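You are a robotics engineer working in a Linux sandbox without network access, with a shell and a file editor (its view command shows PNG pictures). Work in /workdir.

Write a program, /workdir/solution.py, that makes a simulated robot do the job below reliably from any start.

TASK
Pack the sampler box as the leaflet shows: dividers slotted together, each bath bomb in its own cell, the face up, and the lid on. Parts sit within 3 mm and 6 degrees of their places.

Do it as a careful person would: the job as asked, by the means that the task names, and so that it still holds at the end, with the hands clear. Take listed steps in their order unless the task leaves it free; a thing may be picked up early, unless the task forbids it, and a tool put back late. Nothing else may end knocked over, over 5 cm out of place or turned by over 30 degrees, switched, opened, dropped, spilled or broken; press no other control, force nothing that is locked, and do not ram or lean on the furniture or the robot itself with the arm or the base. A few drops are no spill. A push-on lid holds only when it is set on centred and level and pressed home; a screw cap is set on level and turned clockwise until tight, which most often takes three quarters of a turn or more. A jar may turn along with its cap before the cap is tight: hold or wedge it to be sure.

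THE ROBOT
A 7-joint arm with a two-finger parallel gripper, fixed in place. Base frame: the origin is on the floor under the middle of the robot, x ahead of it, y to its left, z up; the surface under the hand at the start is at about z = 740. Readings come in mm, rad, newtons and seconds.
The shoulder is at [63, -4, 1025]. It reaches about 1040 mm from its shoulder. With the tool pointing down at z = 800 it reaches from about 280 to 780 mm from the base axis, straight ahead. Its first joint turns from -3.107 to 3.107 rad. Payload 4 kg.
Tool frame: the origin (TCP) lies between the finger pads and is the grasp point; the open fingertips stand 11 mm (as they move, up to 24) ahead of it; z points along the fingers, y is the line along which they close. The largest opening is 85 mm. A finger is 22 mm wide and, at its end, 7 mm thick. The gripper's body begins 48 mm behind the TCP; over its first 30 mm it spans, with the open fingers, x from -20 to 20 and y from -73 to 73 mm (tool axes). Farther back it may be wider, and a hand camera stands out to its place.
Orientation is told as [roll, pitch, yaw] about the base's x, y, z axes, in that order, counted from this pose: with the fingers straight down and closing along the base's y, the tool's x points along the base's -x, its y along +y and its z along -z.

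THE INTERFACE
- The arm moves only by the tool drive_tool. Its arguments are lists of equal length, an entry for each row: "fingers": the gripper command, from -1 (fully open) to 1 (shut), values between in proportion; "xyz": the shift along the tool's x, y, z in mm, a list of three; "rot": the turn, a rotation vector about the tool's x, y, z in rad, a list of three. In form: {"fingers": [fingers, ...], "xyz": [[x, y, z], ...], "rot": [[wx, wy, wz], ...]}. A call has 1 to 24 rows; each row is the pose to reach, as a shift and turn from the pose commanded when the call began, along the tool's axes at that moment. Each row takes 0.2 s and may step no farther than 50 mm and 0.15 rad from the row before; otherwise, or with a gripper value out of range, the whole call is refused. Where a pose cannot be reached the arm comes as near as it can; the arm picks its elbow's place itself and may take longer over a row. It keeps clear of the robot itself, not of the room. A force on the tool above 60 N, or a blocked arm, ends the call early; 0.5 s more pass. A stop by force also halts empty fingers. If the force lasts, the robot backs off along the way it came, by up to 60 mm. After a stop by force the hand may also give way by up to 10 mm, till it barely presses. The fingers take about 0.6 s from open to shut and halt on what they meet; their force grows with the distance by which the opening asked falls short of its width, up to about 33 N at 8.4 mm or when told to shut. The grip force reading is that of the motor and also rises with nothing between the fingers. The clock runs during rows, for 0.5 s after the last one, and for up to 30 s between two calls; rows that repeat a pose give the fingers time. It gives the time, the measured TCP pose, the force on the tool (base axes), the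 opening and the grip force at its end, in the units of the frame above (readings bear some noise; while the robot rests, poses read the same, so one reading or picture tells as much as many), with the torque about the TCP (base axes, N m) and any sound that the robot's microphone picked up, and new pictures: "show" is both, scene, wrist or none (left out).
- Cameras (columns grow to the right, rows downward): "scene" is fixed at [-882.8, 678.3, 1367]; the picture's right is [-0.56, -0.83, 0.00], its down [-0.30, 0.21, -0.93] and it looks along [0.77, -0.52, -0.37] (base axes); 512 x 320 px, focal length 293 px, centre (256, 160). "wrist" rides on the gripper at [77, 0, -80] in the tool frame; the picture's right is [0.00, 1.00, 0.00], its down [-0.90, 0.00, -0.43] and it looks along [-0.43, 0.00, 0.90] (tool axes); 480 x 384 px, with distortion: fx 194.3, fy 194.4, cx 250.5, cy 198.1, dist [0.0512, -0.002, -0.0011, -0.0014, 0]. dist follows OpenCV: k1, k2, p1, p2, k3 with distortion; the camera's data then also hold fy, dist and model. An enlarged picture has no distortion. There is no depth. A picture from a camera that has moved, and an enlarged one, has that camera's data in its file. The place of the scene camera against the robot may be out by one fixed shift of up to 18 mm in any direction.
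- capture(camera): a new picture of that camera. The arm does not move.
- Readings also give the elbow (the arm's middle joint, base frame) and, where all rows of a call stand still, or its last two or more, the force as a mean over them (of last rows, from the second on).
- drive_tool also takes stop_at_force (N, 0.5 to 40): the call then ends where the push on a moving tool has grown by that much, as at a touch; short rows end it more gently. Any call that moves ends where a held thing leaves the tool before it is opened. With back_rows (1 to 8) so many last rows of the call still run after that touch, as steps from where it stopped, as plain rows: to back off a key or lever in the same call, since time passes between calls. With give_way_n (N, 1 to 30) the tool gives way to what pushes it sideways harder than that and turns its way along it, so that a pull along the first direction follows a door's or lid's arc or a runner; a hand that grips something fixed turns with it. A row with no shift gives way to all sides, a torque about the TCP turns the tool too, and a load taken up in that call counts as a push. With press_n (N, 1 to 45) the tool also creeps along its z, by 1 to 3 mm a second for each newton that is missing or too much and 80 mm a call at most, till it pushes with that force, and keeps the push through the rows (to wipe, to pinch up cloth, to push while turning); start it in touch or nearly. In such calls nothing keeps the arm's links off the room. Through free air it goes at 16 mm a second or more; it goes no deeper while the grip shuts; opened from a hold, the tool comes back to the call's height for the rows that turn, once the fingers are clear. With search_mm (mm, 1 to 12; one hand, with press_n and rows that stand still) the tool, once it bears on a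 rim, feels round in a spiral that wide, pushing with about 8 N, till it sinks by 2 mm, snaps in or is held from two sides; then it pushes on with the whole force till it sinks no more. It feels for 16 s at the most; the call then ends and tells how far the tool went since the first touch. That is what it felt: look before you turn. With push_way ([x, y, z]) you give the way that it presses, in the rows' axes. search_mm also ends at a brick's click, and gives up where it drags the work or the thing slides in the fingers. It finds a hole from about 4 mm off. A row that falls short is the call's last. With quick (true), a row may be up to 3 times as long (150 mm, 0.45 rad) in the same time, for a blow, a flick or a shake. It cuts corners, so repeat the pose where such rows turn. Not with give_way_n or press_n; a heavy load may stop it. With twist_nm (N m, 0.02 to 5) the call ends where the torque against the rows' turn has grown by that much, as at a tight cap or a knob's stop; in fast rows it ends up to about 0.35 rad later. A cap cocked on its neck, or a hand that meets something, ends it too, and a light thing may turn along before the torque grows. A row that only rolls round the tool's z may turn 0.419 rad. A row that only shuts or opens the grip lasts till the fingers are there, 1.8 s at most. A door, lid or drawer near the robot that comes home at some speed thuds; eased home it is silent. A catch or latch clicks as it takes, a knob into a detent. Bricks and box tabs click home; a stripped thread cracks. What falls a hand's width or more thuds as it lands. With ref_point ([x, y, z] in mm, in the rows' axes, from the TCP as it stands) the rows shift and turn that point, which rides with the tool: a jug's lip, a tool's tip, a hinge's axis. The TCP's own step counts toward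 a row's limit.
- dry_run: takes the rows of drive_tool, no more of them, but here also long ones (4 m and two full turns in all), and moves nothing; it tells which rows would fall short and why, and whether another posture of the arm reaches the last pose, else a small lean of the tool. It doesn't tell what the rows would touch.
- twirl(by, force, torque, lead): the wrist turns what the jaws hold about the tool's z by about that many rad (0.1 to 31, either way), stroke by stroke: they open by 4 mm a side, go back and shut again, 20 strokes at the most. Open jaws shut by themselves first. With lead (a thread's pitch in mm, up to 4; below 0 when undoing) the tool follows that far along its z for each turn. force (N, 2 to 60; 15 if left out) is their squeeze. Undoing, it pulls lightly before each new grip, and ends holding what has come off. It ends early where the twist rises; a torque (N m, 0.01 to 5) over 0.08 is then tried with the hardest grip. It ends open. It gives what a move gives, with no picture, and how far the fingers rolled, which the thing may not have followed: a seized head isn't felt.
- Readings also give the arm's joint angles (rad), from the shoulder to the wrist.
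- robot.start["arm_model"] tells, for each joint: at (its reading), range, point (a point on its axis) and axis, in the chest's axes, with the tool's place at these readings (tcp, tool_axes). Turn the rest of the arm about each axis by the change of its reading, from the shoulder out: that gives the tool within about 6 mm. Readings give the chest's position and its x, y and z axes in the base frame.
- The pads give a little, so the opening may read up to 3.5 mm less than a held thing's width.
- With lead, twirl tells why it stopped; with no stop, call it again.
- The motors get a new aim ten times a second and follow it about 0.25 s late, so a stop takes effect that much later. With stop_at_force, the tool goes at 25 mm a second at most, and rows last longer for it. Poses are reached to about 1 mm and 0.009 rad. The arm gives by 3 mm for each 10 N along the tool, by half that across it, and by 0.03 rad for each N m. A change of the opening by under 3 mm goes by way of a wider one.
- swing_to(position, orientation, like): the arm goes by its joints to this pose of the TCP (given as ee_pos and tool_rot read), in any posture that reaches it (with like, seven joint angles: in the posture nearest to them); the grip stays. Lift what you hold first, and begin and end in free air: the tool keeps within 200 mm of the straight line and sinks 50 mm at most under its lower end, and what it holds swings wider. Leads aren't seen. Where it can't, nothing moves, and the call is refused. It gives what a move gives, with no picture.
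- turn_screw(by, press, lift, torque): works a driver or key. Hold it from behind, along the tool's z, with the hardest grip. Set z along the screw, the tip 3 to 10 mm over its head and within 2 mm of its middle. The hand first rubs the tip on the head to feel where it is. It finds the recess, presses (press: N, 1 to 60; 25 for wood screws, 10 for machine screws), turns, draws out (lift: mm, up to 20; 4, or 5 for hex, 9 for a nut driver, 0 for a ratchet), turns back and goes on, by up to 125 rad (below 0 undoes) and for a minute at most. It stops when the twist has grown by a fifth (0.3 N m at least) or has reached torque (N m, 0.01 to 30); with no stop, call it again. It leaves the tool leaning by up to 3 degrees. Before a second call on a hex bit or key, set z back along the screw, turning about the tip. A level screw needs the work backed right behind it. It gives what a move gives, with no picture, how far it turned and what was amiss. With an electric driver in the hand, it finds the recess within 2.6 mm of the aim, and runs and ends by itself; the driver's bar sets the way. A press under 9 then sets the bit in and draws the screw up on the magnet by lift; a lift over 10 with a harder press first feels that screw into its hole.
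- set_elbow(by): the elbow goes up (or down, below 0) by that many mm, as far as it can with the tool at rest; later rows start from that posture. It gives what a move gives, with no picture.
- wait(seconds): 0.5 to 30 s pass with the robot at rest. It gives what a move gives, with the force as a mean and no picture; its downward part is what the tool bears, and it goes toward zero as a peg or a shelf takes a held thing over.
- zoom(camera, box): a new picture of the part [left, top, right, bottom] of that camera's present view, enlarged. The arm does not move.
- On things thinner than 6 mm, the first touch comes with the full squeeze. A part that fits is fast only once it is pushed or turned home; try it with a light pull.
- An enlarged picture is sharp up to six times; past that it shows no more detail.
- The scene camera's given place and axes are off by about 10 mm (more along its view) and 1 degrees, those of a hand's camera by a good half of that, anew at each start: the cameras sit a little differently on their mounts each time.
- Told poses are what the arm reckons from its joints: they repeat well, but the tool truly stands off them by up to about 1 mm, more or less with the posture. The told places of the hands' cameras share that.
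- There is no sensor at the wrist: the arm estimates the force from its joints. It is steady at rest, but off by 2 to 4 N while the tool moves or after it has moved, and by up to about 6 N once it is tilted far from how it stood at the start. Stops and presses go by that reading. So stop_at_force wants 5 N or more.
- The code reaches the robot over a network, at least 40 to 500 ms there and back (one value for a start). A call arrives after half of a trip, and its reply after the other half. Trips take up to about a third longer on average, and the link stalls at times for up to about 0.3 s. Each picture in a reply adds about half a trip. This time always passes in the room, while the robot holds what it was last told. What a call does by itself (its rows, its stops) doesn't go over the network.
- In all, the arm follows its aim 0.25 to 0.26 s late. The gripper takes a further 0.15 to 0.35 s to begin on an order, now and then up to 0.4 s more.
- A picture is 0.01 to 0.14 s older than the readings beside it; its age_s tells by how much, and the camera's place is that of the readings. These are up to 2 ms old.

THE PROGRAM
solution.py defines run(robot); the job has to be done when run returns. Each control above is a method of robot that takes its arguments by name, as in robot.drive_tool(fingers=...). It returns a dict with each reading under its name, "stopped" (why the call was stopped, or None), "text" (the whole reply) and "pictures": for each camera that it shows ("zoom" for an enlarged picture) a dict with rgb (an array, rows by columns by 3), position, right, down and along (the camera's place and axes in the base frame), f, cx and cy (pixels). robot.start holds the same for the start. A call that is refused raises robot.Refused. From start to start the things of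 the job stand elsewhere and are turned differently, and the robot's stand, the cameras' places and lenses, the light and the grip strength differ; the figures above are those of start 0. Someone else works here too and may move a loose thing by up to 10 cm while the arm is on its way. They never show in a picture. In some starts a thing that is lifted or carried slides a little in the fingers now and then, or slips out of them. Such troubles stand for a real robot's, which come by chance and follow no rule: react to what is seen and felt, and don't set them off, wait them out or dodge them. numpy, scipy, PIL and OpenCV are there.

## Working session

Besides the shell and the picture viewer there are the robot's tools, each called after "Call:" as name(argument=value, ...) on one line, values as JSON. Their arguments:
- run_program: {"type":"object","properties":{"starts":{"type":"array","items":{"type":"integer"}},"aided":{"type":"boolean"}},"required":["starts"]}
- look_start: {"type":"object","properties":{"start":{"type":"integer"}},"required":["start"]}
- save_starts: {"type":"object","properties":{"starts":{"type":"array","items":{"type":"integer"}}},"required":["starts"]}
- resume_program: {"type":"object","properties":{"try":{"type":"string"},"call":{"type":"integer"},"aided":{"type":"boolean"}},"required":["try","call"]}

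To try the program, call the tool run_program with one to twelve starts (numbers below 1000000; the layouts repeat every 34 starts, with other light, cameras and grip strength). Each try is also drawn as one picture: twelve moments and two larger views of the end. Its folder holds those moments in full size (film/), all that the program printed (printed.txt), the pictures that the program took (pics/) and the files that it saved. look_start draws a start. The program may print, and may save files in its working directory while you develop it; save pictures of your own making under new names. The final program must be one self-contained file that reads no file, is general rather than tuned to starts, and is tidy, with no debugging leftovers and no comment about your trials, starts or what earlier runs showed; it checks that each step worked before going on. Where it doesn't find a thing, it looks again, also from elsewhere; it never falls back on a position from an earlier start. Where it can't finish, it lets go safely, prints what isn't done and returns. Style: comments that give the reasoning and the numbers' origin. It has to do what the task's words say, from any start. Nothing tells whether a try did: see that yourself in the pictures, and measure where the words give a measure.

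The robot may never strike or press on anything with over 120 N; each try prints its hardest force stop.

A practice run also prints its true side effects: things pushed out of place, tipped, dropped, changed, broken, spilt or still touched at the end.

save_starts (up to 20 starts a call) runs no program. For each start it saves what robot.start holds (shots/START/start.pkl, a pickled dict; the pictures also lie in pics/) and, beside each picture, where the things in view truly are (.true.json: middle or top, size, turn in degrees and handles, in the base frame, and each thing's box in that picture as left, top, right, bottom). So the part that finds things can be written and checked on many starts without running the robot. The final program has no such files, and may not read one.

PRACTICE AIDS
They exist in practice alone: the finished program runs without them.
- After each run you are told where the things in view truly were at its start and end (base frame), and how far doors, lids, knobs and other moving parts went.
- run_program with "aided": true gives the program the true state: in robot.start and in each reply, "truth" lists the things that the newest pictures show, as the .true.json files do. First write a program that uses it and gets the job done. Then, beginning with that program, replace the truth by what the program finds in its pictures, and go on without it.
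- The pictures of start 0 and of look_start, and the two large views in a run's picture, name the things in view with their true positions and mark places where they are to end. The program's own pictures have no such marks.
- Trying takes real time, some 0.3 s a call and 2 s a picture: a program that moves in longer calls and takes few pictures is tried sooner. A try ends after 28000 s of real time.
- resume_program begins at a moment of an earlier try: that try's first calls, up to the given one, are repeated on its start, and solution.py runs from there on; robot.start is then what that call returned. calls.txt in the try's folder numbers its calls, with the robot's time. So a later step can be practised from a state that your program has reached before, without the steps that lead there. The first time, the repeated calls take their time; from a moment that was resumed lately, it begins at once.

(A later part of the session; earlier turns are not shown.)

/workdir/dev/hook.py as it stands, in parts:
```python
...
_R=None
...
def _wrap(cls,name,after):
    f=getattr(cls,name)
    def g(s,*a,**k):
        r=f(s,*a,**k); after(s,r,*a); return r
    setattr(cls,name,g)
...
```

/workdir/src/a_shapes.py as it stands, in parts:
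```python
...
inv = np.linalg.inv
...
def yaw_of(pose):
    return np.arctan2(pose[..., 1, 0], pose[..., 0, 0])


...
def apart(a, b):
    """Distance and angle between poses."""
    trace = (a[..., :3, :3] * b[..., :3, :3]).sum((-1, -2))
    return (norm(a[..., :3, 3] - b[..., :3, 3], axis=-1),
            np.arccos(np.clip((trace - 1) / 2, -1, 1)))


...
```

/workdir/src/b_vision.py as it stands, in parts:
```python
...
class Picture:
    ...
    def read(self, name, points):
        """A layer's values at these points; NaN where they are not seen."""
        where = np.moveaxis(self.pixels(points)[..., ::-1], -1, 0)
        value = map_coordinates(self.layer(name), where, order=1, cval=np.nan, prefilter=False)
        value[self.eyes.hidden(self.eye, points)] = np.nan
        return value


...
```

```bash
cd /workdir && sed -n 320,620p src/d_job.py; cat dev/hook.py; cat dev/mk.sh
```

```text
        """Where such a part can be set down: where one like it stood, and nothing stands now."""
        return [old.pose for old in self.vacated if old.kind.hold == its_kind.hold
                and all(norm(old.place - thing.place) > 20 for thing in self.loose)]

    # ------------------------------------------------------------ taking a part

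    def examine(self, thing, spot):
        """Measures a loose part from near by; gives the picture, or None if the part is not there."""
        its_kind = thing.kind
        self.go_and_see(thing.place + 18 * UP, 170 + 0.5 * abs(its_kind.hull).max(), self.plan(thing, spot))
        picture = self.arm.look(thing.bounds(22))
        if thing in self.notice([picture], its_kind, thing.place, 24, 2):
            thing.pose, share = fit([picture], its_kind, thing.pose, standing(its_kind))
            if share > 0.5 and its_kind is FACE:
                thing.pose = self.face_up(picture, thing.pose)
            if share > 0.5:
                return picture
        self.loose.remove(thing)
        self.search(its_kind, thing.place)
        return None

    @staticmethod
    def face_up(picture, pose):
        pose = turn_face(picture, pose)
        if pose is None:
            raise Mishap('its face does not show')
        return pose

    def find(self, spot):
        """A loose part for a spot, and a near picture of it."""
        for surveyed in (False, True):
            for _ in range(4):
                things = [thing for thing in self.loose if thing.kind is spot.kind]
                if not things:
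                    break
                thing = min(things, key=self.trouble)
                picture = self.examine(thing, spot)
                if picture:
                    return thing, picture
            if not surveyed:
                self.look_all_over()
        raise Mishap('it was not found')

    def pick(self, thing, spot, picture):
        arm, its_kind = self.arm, thing.kind
        take = self.plan(thing, spot, picture)
        if take is None:
            thing.score = 0  # another of its kind, if there is one, is tried next
            raise Mishap('the hand finds no room for it')
        in_box = self.cell_of(thing.pose) is not None
        in_cell = in_box and its_kind.drops is not None
        back = UP if in_cell else -take[:3, 2]
        opening = arm.asked = its_kind.width + 2.8 if in_cell else its_kind.opening
        self.travel(shifted(take, 35 * back))
        # A last look: it shows that the part is still there, and its height by parallax.
        second = arm.look(thing.bounds(10))
        pose, share = fit([picture, second], its_kind, thing.pose, standing(its_kind), (4, 2.5, 1.5, 1.5))
        if share < 0.4:
            raise Mishap('it is no longer where it was seen')
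        if not in_cell:
            take = pose @ inv(thing.pose) @ take
        thing.pose = pose
        arm.move(shifted(take, 25 * back), take, step=5, touch=TOUCH)
        if apart(arm.pose, take)[0] > 2.5:
            raise Mishap('the fingers met something on the way to it')
        arm.grip(its_kind.squeeze)
        if not arm.holding or abs(arm.gap - its_kind.width) > 6:
            arm.grip(opening)
            raise Mishap('the fingers missed it')
        self.loose.remove(thing)
        self.vacated += [] if in_box else [thing]
        self.held = Thing(its_kind, inv(arm.pose) @ thing.pose)
        self.held.pose[1, 3] -= apply(self.held.pose, its_kind.hold[0] * UP)[1]  # the fingers centre it
        self.held.gap = arm.gap
        self.way_back = None
        arm.move(shifted(arm.pose, (its_kind.entry if in_box else its_kind.lift) * UP), step=8)

    def measure_held(self, picture):
        """Finds how the part sits in the fingers: it may have slid along the pads."""
        held, hand = self.held, self.arm.pose
        if held.kind in ROUND.values():
            # The camera looks at it aslant and mixes up x and z.  The opening does not:
            # where it is held, the ball narrows by 0.85 for each mm that it slides out.
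            held.pose[2, 3] += (held.gap - self.arm.gap) / 0.85
            held.gap = self.arm.gap
        pose, share = fit([picture], held.kind, hand @ held.pose, held.kind.play, axes=hand[:3, :3])
        if share < 0.3:
            raise Mishap('it is not seen in the fingers')
        held.pose = inv(hand) @ pose

    # ------------------------------------------------------------ putting it down

    def let_go(self, opening):
        arm, its_kind = self.arm, self.held.kind
        self.held = None
        if its_kind in ROUND.values():
            # Open wide enough to drop it, the fingers may jam in a cell and would lift the box.
            gap = arm.gap
            arm.grip(gap + 4)
            opening = gap + 0.8
        arm.grip(opening)
        arm.move(shifted(arm.pose, 35 * UP), step=8)

    def set_aside(self):
        """Sets the held part down where the hand can come at it upright."""
        its_kind, options = self.held.kind, []
        space = self.space(its_kind.opening)
        for pose in self.resting_places(its_kind):
            hands, turning = self.hands_at(pose)
            again = space.cost(pose @ grips(its_kind, np.zeros(2)), [35 * UP]).min()
            cost = space.cost(hands, [35 * UP]) + turning + min(again, 100)
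            options.append((cost.min(), hands[cost.argmin()]))
        cost, goal = min(options, key=lambda option: option[0], default=(np.inf, None))
        if cost == np.inf:
            raise Mishap('no place was found to set it down')
        self.travel(shifted(goal, (its_kind.lift + 10) * UP))
        self.arm.move(shifted(goal, (2 if its_kind in ROUND.values() else -1) * UP), step=4, touch=TOUCH)
        if self.arm.pose[2, 3] - goal[2, 3] > 6:
            raise Mishap('something is in the way where it was to be set down')
        self.loose.append(Thing(its_kind, goal @ self.held.pose))
        self.let_go(its_kind.release)

    def level(self):
        """A divider that met something has pivoted in the fingers: stands it across a corner of the rim."""
        corners = [self.hands_at(self.box.pose @ upright((0, 0, 0), turn) @ upright((40, 40, RIM), -np.pi / 4))[0]
                   for turn in every(90)]
        hands = np.vstack(corners)
        goal = hands[self.space(self.arm.gap).cost(hands, [25 * UP]).argmin()]
        self.travel(shifted(goal, 25 * UP))
        self.arm.move(shifted(goal, -8 * UP), step=2, touch=2.5 * TOUCH)
        self.held.pose = inv(shifted(goal, (self.arm.pose[2, 3] - goal[2, 3]) * UP)) @ goal @ self.held.pose
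        self.arm.move(self.way_back, step=8)

    def put(self, spot):
        arm, its_kind = self.arm, spot.kind
        goal, cost = self.aim(spot)
        if cost == np.inf:
            raise Mishap('the hand finds no room at its place')
        # A teal divider is measured over the box's middle, where its end is clear of the teal guides.
        aside = self.box.pose[:3, :3] @ (spot.place * [0, -1, 0]) * (its_kind is TEAL)
        self.travel(shifted(goal, aside + (its_kind.entry + 16) * UP))
        picture = arm.look()
        self.measure_held(picture)
        if its_kind is not LID and not self.measure_box(picture):
            self.look_in_box()
            raise Mishap('the box had been moved')
        goal, cost = self.aim(spot)
        if cost == np.inf:
            raise Mishap('it has slid too far in the fingers')
        path = [shifted(goal, height * UP) for height in (its_kind.entry, 7.5)]
        if its_kind in ROUND.values():
            # The fingers' spines pass the rim with 1.5 more to spare.
            inward = self.box.pose[:3, :3] @ (spot.place * [-1.5, -1.5, 0] / CELL)
            path = [shifted(pose, inward) for pose in path] + path[1:]
        arm.move(path[0], step=10)
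        self.way_back = path[0]
        # What rests on something is pushed 3 further, which the arm's give turns into 10 N at most.
        arm.move(*path[1:], shifted(goal, (-3 if its_kind.drops is None else 0) * UP), step=3, touch=TOUCH)
        if arm.pose[2, 3] - goal[2, 3] > 4:
            raise Mishap('it does not go in')
        if its_kind is LID and not arm.move(shifted(goal, -12 * UP), step=1.5, touch=2 * TOUCH):
            raise Mishap('the box was not felt under it')
        self.let_go(its_kind.release)

    def press(self, spot):
        """Presses a divider home with shut fingers; tells how high it stands above its place."""
        arm = self.arm
        goal = arm.pose
        top = apply(self.box.pose @ spot.pose, DIVIDER * UP)
        goal[:3, 3] = top - tip_ahead(0) * goal[:3, 2] + 11 * abs(goal[2, 0]) * UP
        arm.grip(0)
        arm.move(shifted(goal, 6 * UP), shifted(goal, -4 * UP), step=2, touch=TOUCH)
        height = arm.pose[2, 3] - goal[2, 3]
        arm.move(shifted(arm.pose, 20 * UP), step=10)
        return height

    # ------------------------------------------------------------ checking and trying again

    def fault(self, spot, picture):
        """How a part lies at its spot: its pose (None if it is not there), and what is wrong with that."""
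        its_kind, place = spot.kind, self.box.pose @ spot.pose
        doubt = (LOOSE if its_kind is LID else (5, 5, 1, FIXED, FIXED, FIXED) if its_kind.drops is not None
                 else (0.5, 5, 1.5, FIXED, FIXED, 0.05))
        pose, share = fit([picture], its_kind, place, doubt, (8, 6, 4, 2.5, 1.5))
        if share < 0.4:
            return None, 'it is not in its place'
        off = inv(place) @ pose
        if its_kind is LID:
            # Level and this low, it can only be around the box, which it may have shoved a little.
            seated = abs(off[2, 3]) < 3 and tilt_of(off) < rad(2.5) and norm(off[:2, 3]) < 10
            return pose, None if seated else 'it is not home'
        # 3 mm are allowed, and the picture is good to 0.4.
        return pose, None if norm(off[:2, 3]) < 2.6 else f'it lies {norm(off[:2, 3]):.1f} mm off its place'

    def check(self, spot, picture):
        """Books a part as packed if it lies well, or cannot be helped; as loose again if not."""
        pose, fault = self.fault(spot, picture)
        if spot in self.packed:
            self.packed.remove(spot)
        self.flaws.pop(spot, None)
        if fault and pose is not None and spot.kind.drops is not None and self.redone.count(spot) >= 2:
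            self.flaws[spot], fault = fault, None
        if not fault:
            self.packed.append(spot)
            return
        self.redone.append(spot)
        if pose is None:
            self.search(spot.kind, self.box.place)
        else:
            self.loose.append(Thing(spot.kind, pose))
        raise Mishap(fault)

    def pack(self, spot):
        """One try at one part."""
        its_kind = spot.kind
        if not self.held:
            thing, picture = self.find(spot)
            self.pick(thing, spot, picture)
        if its_kind in ROUND.values() and self.aim(spot)[1] > DETOUR and self.resting_places(its_kind):
            self.set_aside()
            thing, picture = self.find(spot)
            self.pick(thing, spot, picture)
        self.put(spot)
        if its_kind in (TEAL, GOLD) and self.press(spot) > 2.5:
            self.loose.append(Thing(its_kind, self.box.pose @ spot.pose))
            raise Mishap('it stands too high')
        if its_kind is LID:
            self.go_and_see(self.box.place + 50 * UP, 230)
            self.check(spot, self.arm.look(self.box.bounds(18)))
        else:
            self.check(spot, self.look_in_box())

    def recover(self, tries):
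        """Gets the hand clear after a mishap, and finds out anew what may have been wrong."""
        arm, lost = self.arm, None
        if self.held and not arm.holding:
            lost, self.held = Thing(self.held.kind, arm.pose @ self.held.pose), None
        if self.way_back is not None:
            arm.move(self.way_back, step=10)
        if lost:
            self.search(lost.kind, lost.place)
        elif self.held and self.held.kind in (TEAL, GOLD):
            self.level()
        elif self.held and (self.held.kind is LID or tries % 2 == 0):
            self.set_aside()
            self.look_in_box()
        elif not self.held and self.surveys and self.box and tries % 3 == 0:
            self.look_all_over()

    def attempt(self, name, action, *arguments):
        """Does something till it works; tells whether it did."""
        troubles = (Mishap, self.arm.robot.Refused)
        for tries in range(1, TRIES + 1):
            try:
                action(*arguments)
                return True
            except troubles as trouble:
                print(f'{name}: {trouble}')
            try:
                self.recover(tries)
            except troubles as trouble:
                print(f'{name}: {trouble}')
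        return False

    def next_spot(self):
        """Of the first step that is not done, the part that is the least trouble to get."""
        def trouble(spot):
            return min((self.trouble(thing) for thing in self.loose if thing.kind is spot.kind), default=1e4)

        for step in STEPS:
            spots = [spot for spot in step if spot not in self.packed]
            if spots:
                return min(spots, key=trouble)
        return None

    def finish(self):
        while self.next_spot():
            spot = self.next_spot()
            if not self.attempt(spot.kind.name, self.pack, spot):
                break
        missing = [spot.kind.name for step in STEPS for spot in step if spot not in self.packed]
        missing += [f'{spot.kind.name} ({flaw})' for spot, flaw in self.flaws.items()]
        print('Not done: ' + ', '.join(missing) if missing else 'The box is packed.')


def run(robot):
    packer = Packer(robot)
    if packer.attempt('getting the bearings', packer.get_bearings):
        packer.finish()
    else:
        print('Not done: nothing is packed.')


# ======== dev hook ========
import pickle, time as _time, traceback
def _show(pose): return '(%.1f %.1f %.1f|%.1f t%.1f)'%(*pose[:3,3],np.degrees(yaw_of(pose)),np.degrees(tilt_of(pose)))
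class _Rec:
    def __init__(s,r):
        s._r=r; s.start=r.start; s.Refused=r.Refused; s.n=0; s.log=[('start',{},r.start)]; s.truth=r.start.get('truth',[]); s.clock=0
    def __getattr__(s,name):
        def call(**kw):
            s.n+=1
            r=getattr(s._r,name)(**kw); s.log.append((name,kw,r)); s.clock=r.get('clock',s.clock)
            if r.get('pictures'): s.truth=r.get('truth',[])
            snd=[(k,v) for k,v in r.items() if 'sound' in k or 'hear' in k or 'reach' in k]
            if name!='set_elbow' and (r.get('stopped') or snd): print('      [%d] %s'%(s.n,(r.get('stopped') or '')[:60]),snd or '',r.get('ee_pos'),r.get('force'),r.get('finger_gap'))
            return r
        return call
_R=None
_NAMES={'box':'sampler box','lid':'sampler lid','face':'mini face bath bomb','leaflet':'sampler leaflet'}
def _true(k,pose):
    n=_NAMES.get(k.name.split()[0],'card divider' if 'divider' in k.name else 'mini bath bomb')
    T=[t for t in _R.truth if t['name']==n]
    if not T: return ''
    c=apply(pose,UP*{'sampler box':23,'sampler lid':21.5,'card divider':14,'mini bath bomb':18}.get(n,10.5)); t=min(T,key=lambda t:norm(c-t['centre']))
    return 'err %s yaw %s tilt %s'%((c-t['centre']).round(1),t.get('yaw'),t.get('tilt'))
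_fit=fit
def fit(pictures,k,pose,doubt,*a,**kw):
    p,sh=_fit(pictures,k,pose,doubt,*a,**kw)
    if VERBOSE: print('    [%d] %s fit %s %s moved %s share %.2f %s'%(_R.n,traceback.extract_stack()[-2].name,k.name,_show(p),(inv(pose)@p)[:3,3].round(1),sh,_true(k,p)))
    return p,sh
def _wrap(cls,name,after):
    f=getattr(cls,name)
    def g(s,*a,**k):
        r=f(s,*a,**k); after(s,r,*a); return r
    setattr(cls,name,g)
def _hand(T): return '(%.0f %.0f %.0f h%.0f p%.0f r%.0f)'%(*T[:3,3],*np.degrees(Rotation.from_matrix(T[:3,:3]*[1,-1,-1]).as_euler('ZYX')*[1,-1,1]))
_wrap(Packer,'get_bearings',lambda s,r:print('bearings t=%.0f mount'%_R.clock,s.eyes.mount[:3,3].round(1),'box',_show(s.box.pose),'leaflet',s.leaflet and _show(s.leaflet.pose),[(t.kind.name[:4],round(t.score,2),*t.place[:2].round().astype(int).tolist()) for t in s.loose]))
_wrap(Packer,'pick',lambda s,r,*a:print('  [%d] picked'%_R.n,s.held.kind.name,_hand(s.arm.pose),'gap',s.arm.gap,'q3 %.2f'%s.arm.reply['joint angles'][2]))
_wrap(Packer,'press',lambda s,r,*a:print('  pressed %.1f'%r))
_wrap(Packer,'pack',lambda s,r,*a:print('[%d] t=%.0f PACKED'%(_R.n,_R.clock),a[0].kind.name))

def _fault(s,r,spot,pic):
    if r[0] is None: print('  FAULT absent'); return
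    off=inv(s.box.pose@spot.pose)@r[0]; y=''
    if spot.kind is FACE:
        f=turn_face(pic,r[0]); y='yaw %s'%(None if f is None else round(np.degrees(wrap(yaw_of(inv(s.box.pose@spot.pose)@f),np.pi)),1))
    print('  off',spot.kind.name,np.round(spot.place[:2]/CELL).astype(int),off[:3,3].round(1),y,_true(spot.kind,s.box.pose@spot.pose))
_wrap(Packer,'fault',_fault)
_lg=Packer.let_go
def _let_go(s,o):
    h=inv(s.box.pose)@s.arm.pose; t=h@s.held.pose
    print('  [%d] let go'%_R.n,_hand(h),'part',_show(t),'gap',s.arm.gap); _lg(s,o)
Packer.let_go=_let_go
import io
_KINDS=[BOX,EMPTY_BOX,LEAFLET,TEAL,GOLD,FACE,LID,*ROUND.values(),*sum(STEPS,[])]
class _P(pickle.Pickler):
    def persistent_id(s,o):
        if o is _R: return -1
        for i,k in enumerate(_KINDS):
            if o is k: return i
class _U(pickle.Unpickler):
    def persistent_load(s,i): return _R if i<0 else _KINDS[i]
    def find_class(s,m,n): return globals()[n] if n in ('Packer','Arm','Eyes','Thing','Picture') else super().find_class(m,n)
_STATES={}
def _save(p):
    import sys,types
    m=sys.modules.setdefault(Packer.__module__,types.ModuleType(Packer.__module__))
    for c in (Packer,Arm,Eyes,Thing,Picture): setattr(m,c.__name__,c)
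    b=io.BytesIO(); _P(b).dump(p); _STATES[_R.n]=b.getvalue()
def _before(cls,name):
    f=getattr(cls,name)
    def g(s,*a,**k):
        _save(s); return f(s,*a,**k)
    setattr(cls,name,g)
_before(Packer,'pack'); _before(Packer,'put')
_wrap(Packer,'get_bearings',lambda s,r:_save(s))
RESUME=None; EXPERIMENT=None; VERBOSE=True
_run=run
def run(robot):
    global _R
    _R=_Rec(robot); t0=_time.process_time()
    try:
        if RESUME or EXPERIMENT:
            if RESUME:
                import glob
                S=pickle.load(open(glob.glob('/workdir/runs/%s*'%RESUME[0])[0]+'/states.pkl','rb'))
                p=_U(io.BytesIO(S[RESUME[1]])).load(); _R.n=RESUME[1]; _R.log*=RESUME[1]+1
            else:
                p=Packer(_R); p.get_bearings()
            (EXPERIMENT or Packer.finish)(p)
        else: _run(_R)
    except Exception: print(traceback.format_exc()[-1500:])
    print('calls',_R.n,'pictures',sum(1 for l in _R.log if l[2].get('pictures')),'clock',_R.clock,'cpu %.0f'%(_time.process_time()-t0))
    for l in _R.log:
        for p in (l[2].get('pictures') or {}).values():
            if l[0]!='start' : p['rgb']=cv2.imencode('.png',p['rgb'])[1]
    pickle.dump(_R.log,open('log.pkl','wb')); pickle.dump(_STATES,open('states.pkl','wb'))
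#!/bin/bash
# usage: mk.sh [extra python] [experiment file] -> solution.py with the dev hook
cd /workdir; cat src/[a-e]_*.py dev/hook.py $2 > solution.py; [ -n "$1" ] && echo "$1" >> solution.py; python3 -m py_compile solution.py && wc -l solution.py
```

Call:
run_program(starts=[5], aided=true)

```text
start 5: the program ran to its end; ended at 622 s after 309 calls; force stops 0; side effects: none; picture: runs/020_start5/film.png
truly, at the start (base frame, mm): sampler box middle [438.0, 228.0, 763.0], turned 46.0 degrees; card divider middle [614.0, -31.0, 758.0], turned -40.0 degrees; card divider middle [635.0, -6.0, 758.0], turned -40.0 degrees; card divider middle [656.0, 19.0, 758.0], turned -40.0 degrees; card divider middle [677.0, 45.0, 758.0], turned -40.0 degrees; mini bath bomb middle [470.0, 404.0, 758.0], turned 98.0 degrees; mini bath bomb middle [486.0, 631.0, 758.0], turned -14.0 degrees; mini bath bomb middle [541.0, 440.0, 758.0], turned 144.0 degrees; mini bath bomb middle [301.0, 272.0, 758.0], turned 143.0 degrees; mini face bath bomb middle [179.0, 365.0, 751.0], turned -13.0 degrees; mini bath bomb middle [165.0, 641.0, 758.0], turned 24.0 degrees; mini bath bomb middle [80.0, 590.0, 758.0], turned -113.0 degrees; mini bath bomb middle [591.0, 395.0, 758.0], turned 52.0 degrees; mini bath bomb middle [243.0, 409.0, 762.0], turned 144.0 degrees; sampler lid middle [755.0, 140.0, 765.0], turned -40.0 degrees; divider pan middle [707.0, 82.0, 747.0], turned -40.0 degrees
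truly, at the end (base frame, mm): sampler box middle [438.0, 230.0, 763.0], turned 46.0 degrees; sampler lid middle [438.0, 230.0, 789.0], turned -44.0 degrees; bath bomb pan middle [296.0, 487.0, 745.0], turned -45.0 degrees; divider pan middle [708.0, 83.0, 747.0], turned -39.0 degrees; sampler leaflet middle [741.0, 477.0, 873.0], turned -48.0 degrees
-0.8] yaw 45.0 tilt 0
  [270] let go (-55 -56 51 h-45 p-0 r-5) part (-57.6 -56.8 7.9|-75.1 t0.3) gap 36.5
    [276] measure_box fit box (439.5 232.0 739.2|45.5 t0.0) moved [ 0.4 -0.1 -0.4] share 1.00 err [-0.5  1.  -0.8] yaw 45.0 tilt 0
    [276] fault fit green bath bomb (440.0 150.6 743.7|45.5 t0.0) moved [-1.1 -0.7  0.1] share 1.00 err [-0.   0.6 -0.3] yaw 114.0 tilt 0
  off green bath bomb [-1 -1] [-1.1 -0.7  0.1]  err [ 0.2  1.9 -0.4] yaw 114.0 tilt 0
[276] t=558 PACKED green bath bomb
    [278] examine fit blue bath bomb (486.3 631.4 739.3|-0.0 t0.0) moved [ 5.4  2.5 -2.3] share 1.00 err [ 0.3  0.4 -0.7] yaw -14.0 tilt 0
    [280] pick fit blue bath bomb (486.4 631.4 739.4|-0.0 t0.0) moved [ 0.  -0.1  0.1] share 1.00 err [ 0.4  0.4 -0.6] yaw -14.0 tilt 0
  [283] picked blue bath bomb (484 628 797 h60 p10 r0) gap 35.5 q3 0.03
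    [286] measure_held fit blue bath bomb (479.2 192.5 808.0|-104.4 t0.1) moved [-0.9 -0.8 -0.3] share 0.96 err [-0.7  0.5 -1. ] yaw -119.0 tilt 0
    [286] measure_box fit box (439.4 232.0 739.3|45.5 t0.0) moved [-0.1  0.1 -0.3] share 1.00 err [-0.6  1.  -0.7] yaw 45.0 tilt 0
  [288] let go (-3 -54 51 h-45 p10 r0) part (0.4 -56.5 7.5|-104.6 t0.3) gap 35.5
    [293] measure_box fit box (438.3 230.1 739.3|46.6 t0.0) moved [-2.2 -0.5 -0.3] share 1.00 err [ 0.3  1.1 -0.7] yaw 46.0 tilt 0
    [293] fault fit blue bath bomb (479.4 191.7 743.7|46.6 t0.0) moved [0.4 0.4 0.1] share 1.00 err [ 0.4  0.7 -0.3] yaw -73.0 tilt 0
  off blue bath bomb [ 0 -1] [0.4 0.4 0.1]  err [ 0.4  0.2 -0.4] yaw -73.0 tilt 0
[293] t=592 PACKED blue bath bomb
    [295] examine fit lid (756.1 141.7 741.3|50.6 t0.0) moved [-1.4 -0.1 -2.3] share 0.53 err [ 0.1  0.7 -2.2] yaw -39.0 tilt 0
    [297] pick fit lid (756.1 141.8 741.4|50.7 t0.0) moved [0.1 0.1 0.1] share 0.53 err [ 0.1  0.8 -2.1] yaw -39.0 tilt 0
  [300] picked lid (755 142 815 h6 p3 r-0) gap 40.3 q3 0.14
    [302] measure_held fit lid (437.3 230.1 809.4|46.9 t1.0) moved [ 0.   0.7 -0.2] share 0.77 err [ 0.7  1.1 -3.1] yaw -43.0 tilt 0
      [305] stopped in row 8: the force on the tool changed by as much a  [436.5, 229.8, 813.1] [-2.0, -1.9, 3.1] 40.3
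  [305] let go (-1 1 73 h-45 p4 r-0) part (0.4 -0.3 25.4|-0.1 t0.3) gap 40.3
    [309] fault fit lid (438.0 230.3 765.3|46.6 t0.2) moved [ 0.   0.3 -2.3] share 0.55 err [-0.   0.4 -2.2] yaw -44.0 tilt 0
  off lid [0 0] [ 0.   0.3 -2.3]  err [0.3 0.1 0.1] yaw -44.0 tilt 0
[309] t=622 PACKED lid
The box is packed.
calls 309 pictures 77 clock 621.6 cpu 44
```

View /workdir/runs/020_start5/film.png

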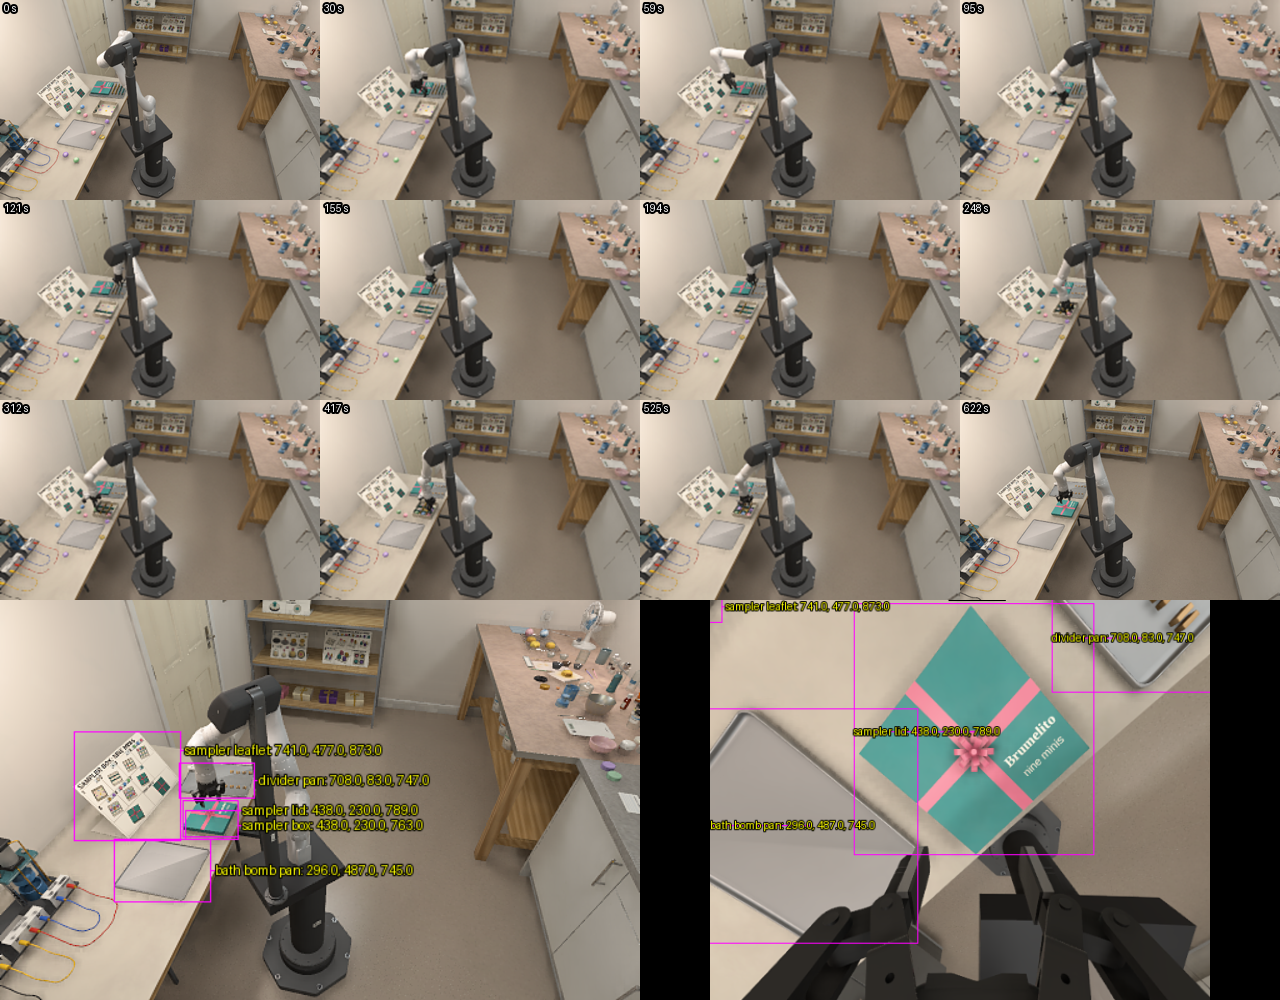

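```bash
cd /workdir && grep -v " fit " runs/020_start5/printed.txt | cut -c1-220; grep "measure_box" runs/020_start5/printed.txt | awk '{print $1,$5,$6,$7}' | tr '\n' ' '
```

```text
bearings t=67 mount [-1.9 -5.3 -8.2] box (438.4 229.1 739.6|45.7 t0.0) leaflet (743.4 481.5 739.6|-48.4 t0.1) [('lid', 0.94, 745, 134), ('face', 0.73, 178, 365), ('pink', 0.87, 241, 410), ('pink', 0.84, 469, 404), ('blue
  [40] picked teal divider (613 -30 818 h-39 p-0 r-0) gap 2.9 q3 0.13
  [44] let go (0 29 42 h-0 p-0 r-0) part (0.8 28.8 3.5|180.0 t0.2) gap 2.9
      [48] stopped in row 14: the force on the tool changed by as much   [418.8, 248.1, 795.7] [-1.8, -1.4, 2.3] 0.0
  pressed 0.1
  off teal divider [0 0] [ 0.2  0.9 -0.8]  err [ 0.1 -0.2 -0.4] yaw 45.0 tilt 0
[51] t=114 PACKED teal divider
  [58] picked teal divider (635 -5 818 h-39 p-0 r-0) gap 2.9 q3 0.12
      [62] stopped in row 18: the force on the tool changed by as much   [459.0, 210.5, 781.1] [-2.3, -1.1, 3.3] 2.9
  [62] let go (1 -28 41 h-0 p-0 r-0) part (0.4 -28.7 3.6|179.9 t0.2) gap 2.9
      [66] stopped in row 15: the force on the tool changed by as much   [458.6, 209.3, 795.7] [-1.8, -2.0, 3.0] 0.0
  pressed 0.1
  off teal divider [0 0] [ 0.3 -0.7 -0.3]  err [-0.4  0.8 -0.4] yaw 45.0 tilt 0
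[69] t=151 PACKED teal divider
  [76] picked gold divider (655 21 817 h-39 p0 r-0) gap 2.9 q3 0.12
  [80] let go (29 -0 41 h-90 p0 r0) part (28.8 -0.5 3.5|89.8 t0.0) gap 2.9
      [84] stopped in row 13: the force on the tool changed by as much   [458.5, 251.8, 795.9] [-2.3, -2.4, 1.8] 0.0
  pressed 0.3
  off gold divider [0 0] [-0.  -1.9  0.9]  err [-0.5  0.6 -0.4] yaw -45.0 tilt 0
[87] t=188 PACKED gold divider
  [94] picked gold divider (677 47 818 h-39 p0 r-0) gap 2.9 q3 0.14
      [98] stopped in row 18: the force on the tool changed by as much   [419.1, 209.4, 782.0] [-3.4, -2.4, 2.2] 2.9
  [98] let go (-29 -1 42 h-90 p0 r0) part (-28.1 -0.2 3.6|90.0 t0.1) gap 2.9
      [102] stopped in row 15: the force on the tool changed by as much   [419.2, 211.1, 795.6] [-2.3, -1.0, 1.4] 0.0
  pressed -0.0
  off gold divider [0 0] [-0.1  0.  -0.2]  err [-1.   1.6 -0.4] yaw -45.0 tilt 0
[105] t=223 PACKED gold divider
  [112] picked pink bath bomb (244 412 801 h60 p-5 r-0) gap 35.8 q3 -0.29
  [116] let go (-54 53 57 h-45 p-5 r-1) part (-56.1 56.3 13.8|-105.1 t0.4) gap 35.8
  off pink bath bomb [-1  1] [-0.5 -4.4 -0.4]  err [-3.4  3.5 -0.4] yaw 83.0 tilt 0
pink bath bomb: it lies 4.4 mm off its place
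  [130] picked pink bath bomb (356 231 831 h90 p0 r0) gap 34.6 q3 -0.20
  [134] let go (-54 53 57 h-45 p0 r-0) part (-56.3 56.4 12.4|-134.7 t0.2) gap 34.6
  off pink bath bomb [-1  1] [1.5 0.5 0.8]  err [-0.8 -1.3 -0.4] yaw -7.0 tilt 0
[139] t=291 PACKED pink bath bomb
  [146] picked green bath bomb (80 588 798 h90 p5 r0) gap 35.5 q3 -0.21
  [150] let go (55 55 50 h45 p5 r0) part (57.8 56.3 6.9|-44.9 t0.1) gap 35.5
  off green bath bomb [1 1] [ 0.6 -0.3  0.2]  err [-0.7  0.6 -0.4] yaw -113.0 tilt 0
[156] t=326 PACKED green bath bomb
  [163] picked blue bath bomb (592 395 798 h30 p-0 r-0) gap 34.9 q3 0.20
  [168] let go (-1 55 51 h-90 p-0 r-1) part (-0.3 56.2 7.5|-119.6 t0.3) gap 34.9
  off blue bath bomb [0 1] [-1.  -0.2  0.5]  err [ 0.2  1.4 -0.4] yaw -23.0 tilt 0
[174] t=360 PACKED blue bath bomb
  [182] picked face bath bomb (179 366 782 h46 p0 r0) gap 41.3 q3 -0.03
  [186] let go (1 0 55 h-0 p0 r-0) part (0.3 0.2 27.9|59.9 t0.1) gap 41.3
  off face bath bomb [0 0] [ 0.6 -0.7 -1.5] yaw 4.2 err [-1.   0.2 -0.9] yaw -10.0 tilt 0
[190] t=392 PACKED face bath bomb
  [198] picked purple bath bomb (301 274 799 h105 p-0 r-0) gap 35.2 q3 0.02
  [202] let go (-56 -1 51 h-0 p-0 r-0) part (-56.2 -0.2 7.3|-105.0 t0.1) gap 35.2
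  off purple bath bomb [-1  0] [ 0.7 -1.3  0.5]  err [-1.   1.  -0.4] yaw 83.0 tilt 0
[207] t=424 PACKED purple bath bomb
  [214] picked purple bath bomb (165 642 798 h75 p0 r-0) gap 35.8 q3 0.14
  [218] let go (56 1 51 h-0 p-0 r-0) part (56.6 0.7 7.9|-74.7 t0.0) gap 35.8
  off purple bath bomb [1 0] [-0.5  0.5  0.3]  err [ 0.8  0.7 -0.4] yaw -5.0 tilt 0
[223] t=457 PACKED purple bath bomb
  [230] picked pink bath bomb (468 403 798 h45 p5 r-0) gap 33.3 q3 0.24
  [235] let go (56 -55 53 h-45 p5 r-0) part (56.9 -56.7 6.8|-90.2 t0.2) gap 33.3
  off pink bath bomb [ 1 -1] [1.9 1.8 0.3]  err [ 0.2 -0.9 -0.4] yaw 57.0 tilt 0
pink bath bomb: it lies 2.6 mm off its place
      [247] stopped in row 10: the force on the tool changed by as much   [515.4, 231.8, 788.2] [-1.2, -1.3, 2.9] 38.1
  [249] picked pink bath bomb (515 232 832 h90 p0 r0) gap 35.2 q3 -0.09
  [253] let go (54 -55 56 h-45 p-0 r-0) part (56.4 -57.1 12.0|-134.9 t0.4) gap 35.2
  off pink bath bomb [ 1 -1] [-0.3  1.6 -0. ]  err [ 1.6  0.6 -0.4] yaw -32.0 tilt 0
[259] t=526 PACKED pink bath bomb
  [266] picked green bath bomb (539 443 798 h30 p-0 r-5) gap 36.5 q3 0.22
  [270] let go (-55 -56 51 h-45 p-0 r-5) part (-57.6 -56.8 7.9|-75.1 t0.3) gap 36.5
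  off green bath bomb [-1 -1] [-1.1 -0.7  0.1]  err [ 0.2  1.9 -0.4] yaw 114.0 tilt 0
[276] t=558 PACKED green bath bomb
  [283] picked blue bath bomb (484 628 797 h60 p10 r0) gap 35.5 q3 0.03
  [288] let go (-3 -54 51 h-45 p10 r0) part (0.4 -56.5 7.5|-104.6 t0.3) gap 35.5
  off blue bath bomb [ 0 -1] [0.4 0.4 0.1]  err [ 0.4  0.2 -0.4] yaw -73.0 tilt 0
[293] t=592 PACKED blue bath bomb
  [300] picked lid (755 142 815 h6 p3 r-0) gap 40.3 q3 0.14
      [305] stopped in row 8: the force on the tool changed by as much a  [436.5, 229.8, 813.1] [-2.0, -1.9, 3.1] 40.3
  [305] let go (-1 1 73 h-45 p4 r-0) part (0.4 -0.3 25.4|-0.1 t0.3) gap 40.3
  off lid [0 0] [ 0.   0.3 -2.3]  err [0.3 0.1 0.1] yaw -44.0 tilt 0
[309] t=622 PACKED lid
The box is packed.
calls 309 pictures 77 clock 621.6 cpu 44
[42] (438.2 229.0 739.4|45.8 [51] (438.3 230.0 739.3|45.5 [60] (438.2 229.8 739.4|45.5 [69] (438.4 230.7 739.3|45.4 [78] (438.2 230.6 739.1|45.4 [87] (438.6 230.4 739.2|45.4 [96] (438.4 230.9 739.2|45.4 [105] (438.9 230.8 739.2|45.4 [114] (438.4 230.8 739.5|45.3 [121] (435.7 230.5 739.3|45.0 [132] (435.5 230.8 739.3|44.9 [139] (435.3 230.6 739.3|44.9 [148] (435.7 230.9 739.5|45.0 [156] (436.0 231.4 739.2|44.8 [166] (436.0 231.5 739.3|44.8 [174] (436.1 231.2 739.4|44.8 [184] (435.8 231.1 739.4|44.8 [190] (436.0 231.2 739.4|44.8 [200] (435.7 231.2 739.4|44.8 [207] (436.1 231.0 739.3|44.9 [216] (436.3 231.0 739.3|44.9 [223] (435.9 231.6 739.5|45.2 [233] (435.8 231.3 739.4|45.2 [241] (436.1 231.8 739.3|45.2 [251] (436.4 231.6 739.2|45.4 [259] (439.5 232.0 739.3|45.4 [268] (439.1 231.8 739.2|45.4 [276] (439.5 232.0 739.2|45.5 [286] (439.4 232.0 739.3|45.5 [293] (438.3 230.1 739.3|46.6 
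```

```bash
cd /workdir && python3 - <<'E'
s=open('dev/hook.py').read()
s=s.replace("import pickle, time as _time, traceback\n","import pickle, time as _time, traceback, builtins\n_LOG=[]\ndef print(*a): _LOG.append(' '.join(str(x) for x in a))\n")
s=s.replace("    for l in _R.log:\n","    open('log.txt','w').write('\\n'.join(_LOG)+'\\n')\n    builtins.print('\\n'.join([l[:110] for l in _LOG if not l.startswith((' ','[','bearings'))][-7:]))\n    for l in _R.log:\n")
s=s.replace("_wrap(Packer,'press'","""def _mb(s,r,*a):
    if r:
        o=getattr(_R,'box',None); _R.box=s.box.pose
        if o is not None and apart(o,s.box.pose)[0]>1.2: print('  box moved',(inv(o)@s.box.pose)[:2,3].round(1),round(np.degrees(yaw_of(inv(o)@s.box.pose)),1))
_wrap(Packer,'measure_box',_mb)
_wrap(Packer,'press'""")
s=s.replace("s.clock=0\n","s.clock=0; s.box=None\n")
open('dev/hook.py','w').write(s)
E
dev/mk.sh
```

```text
1555 solution.py
```

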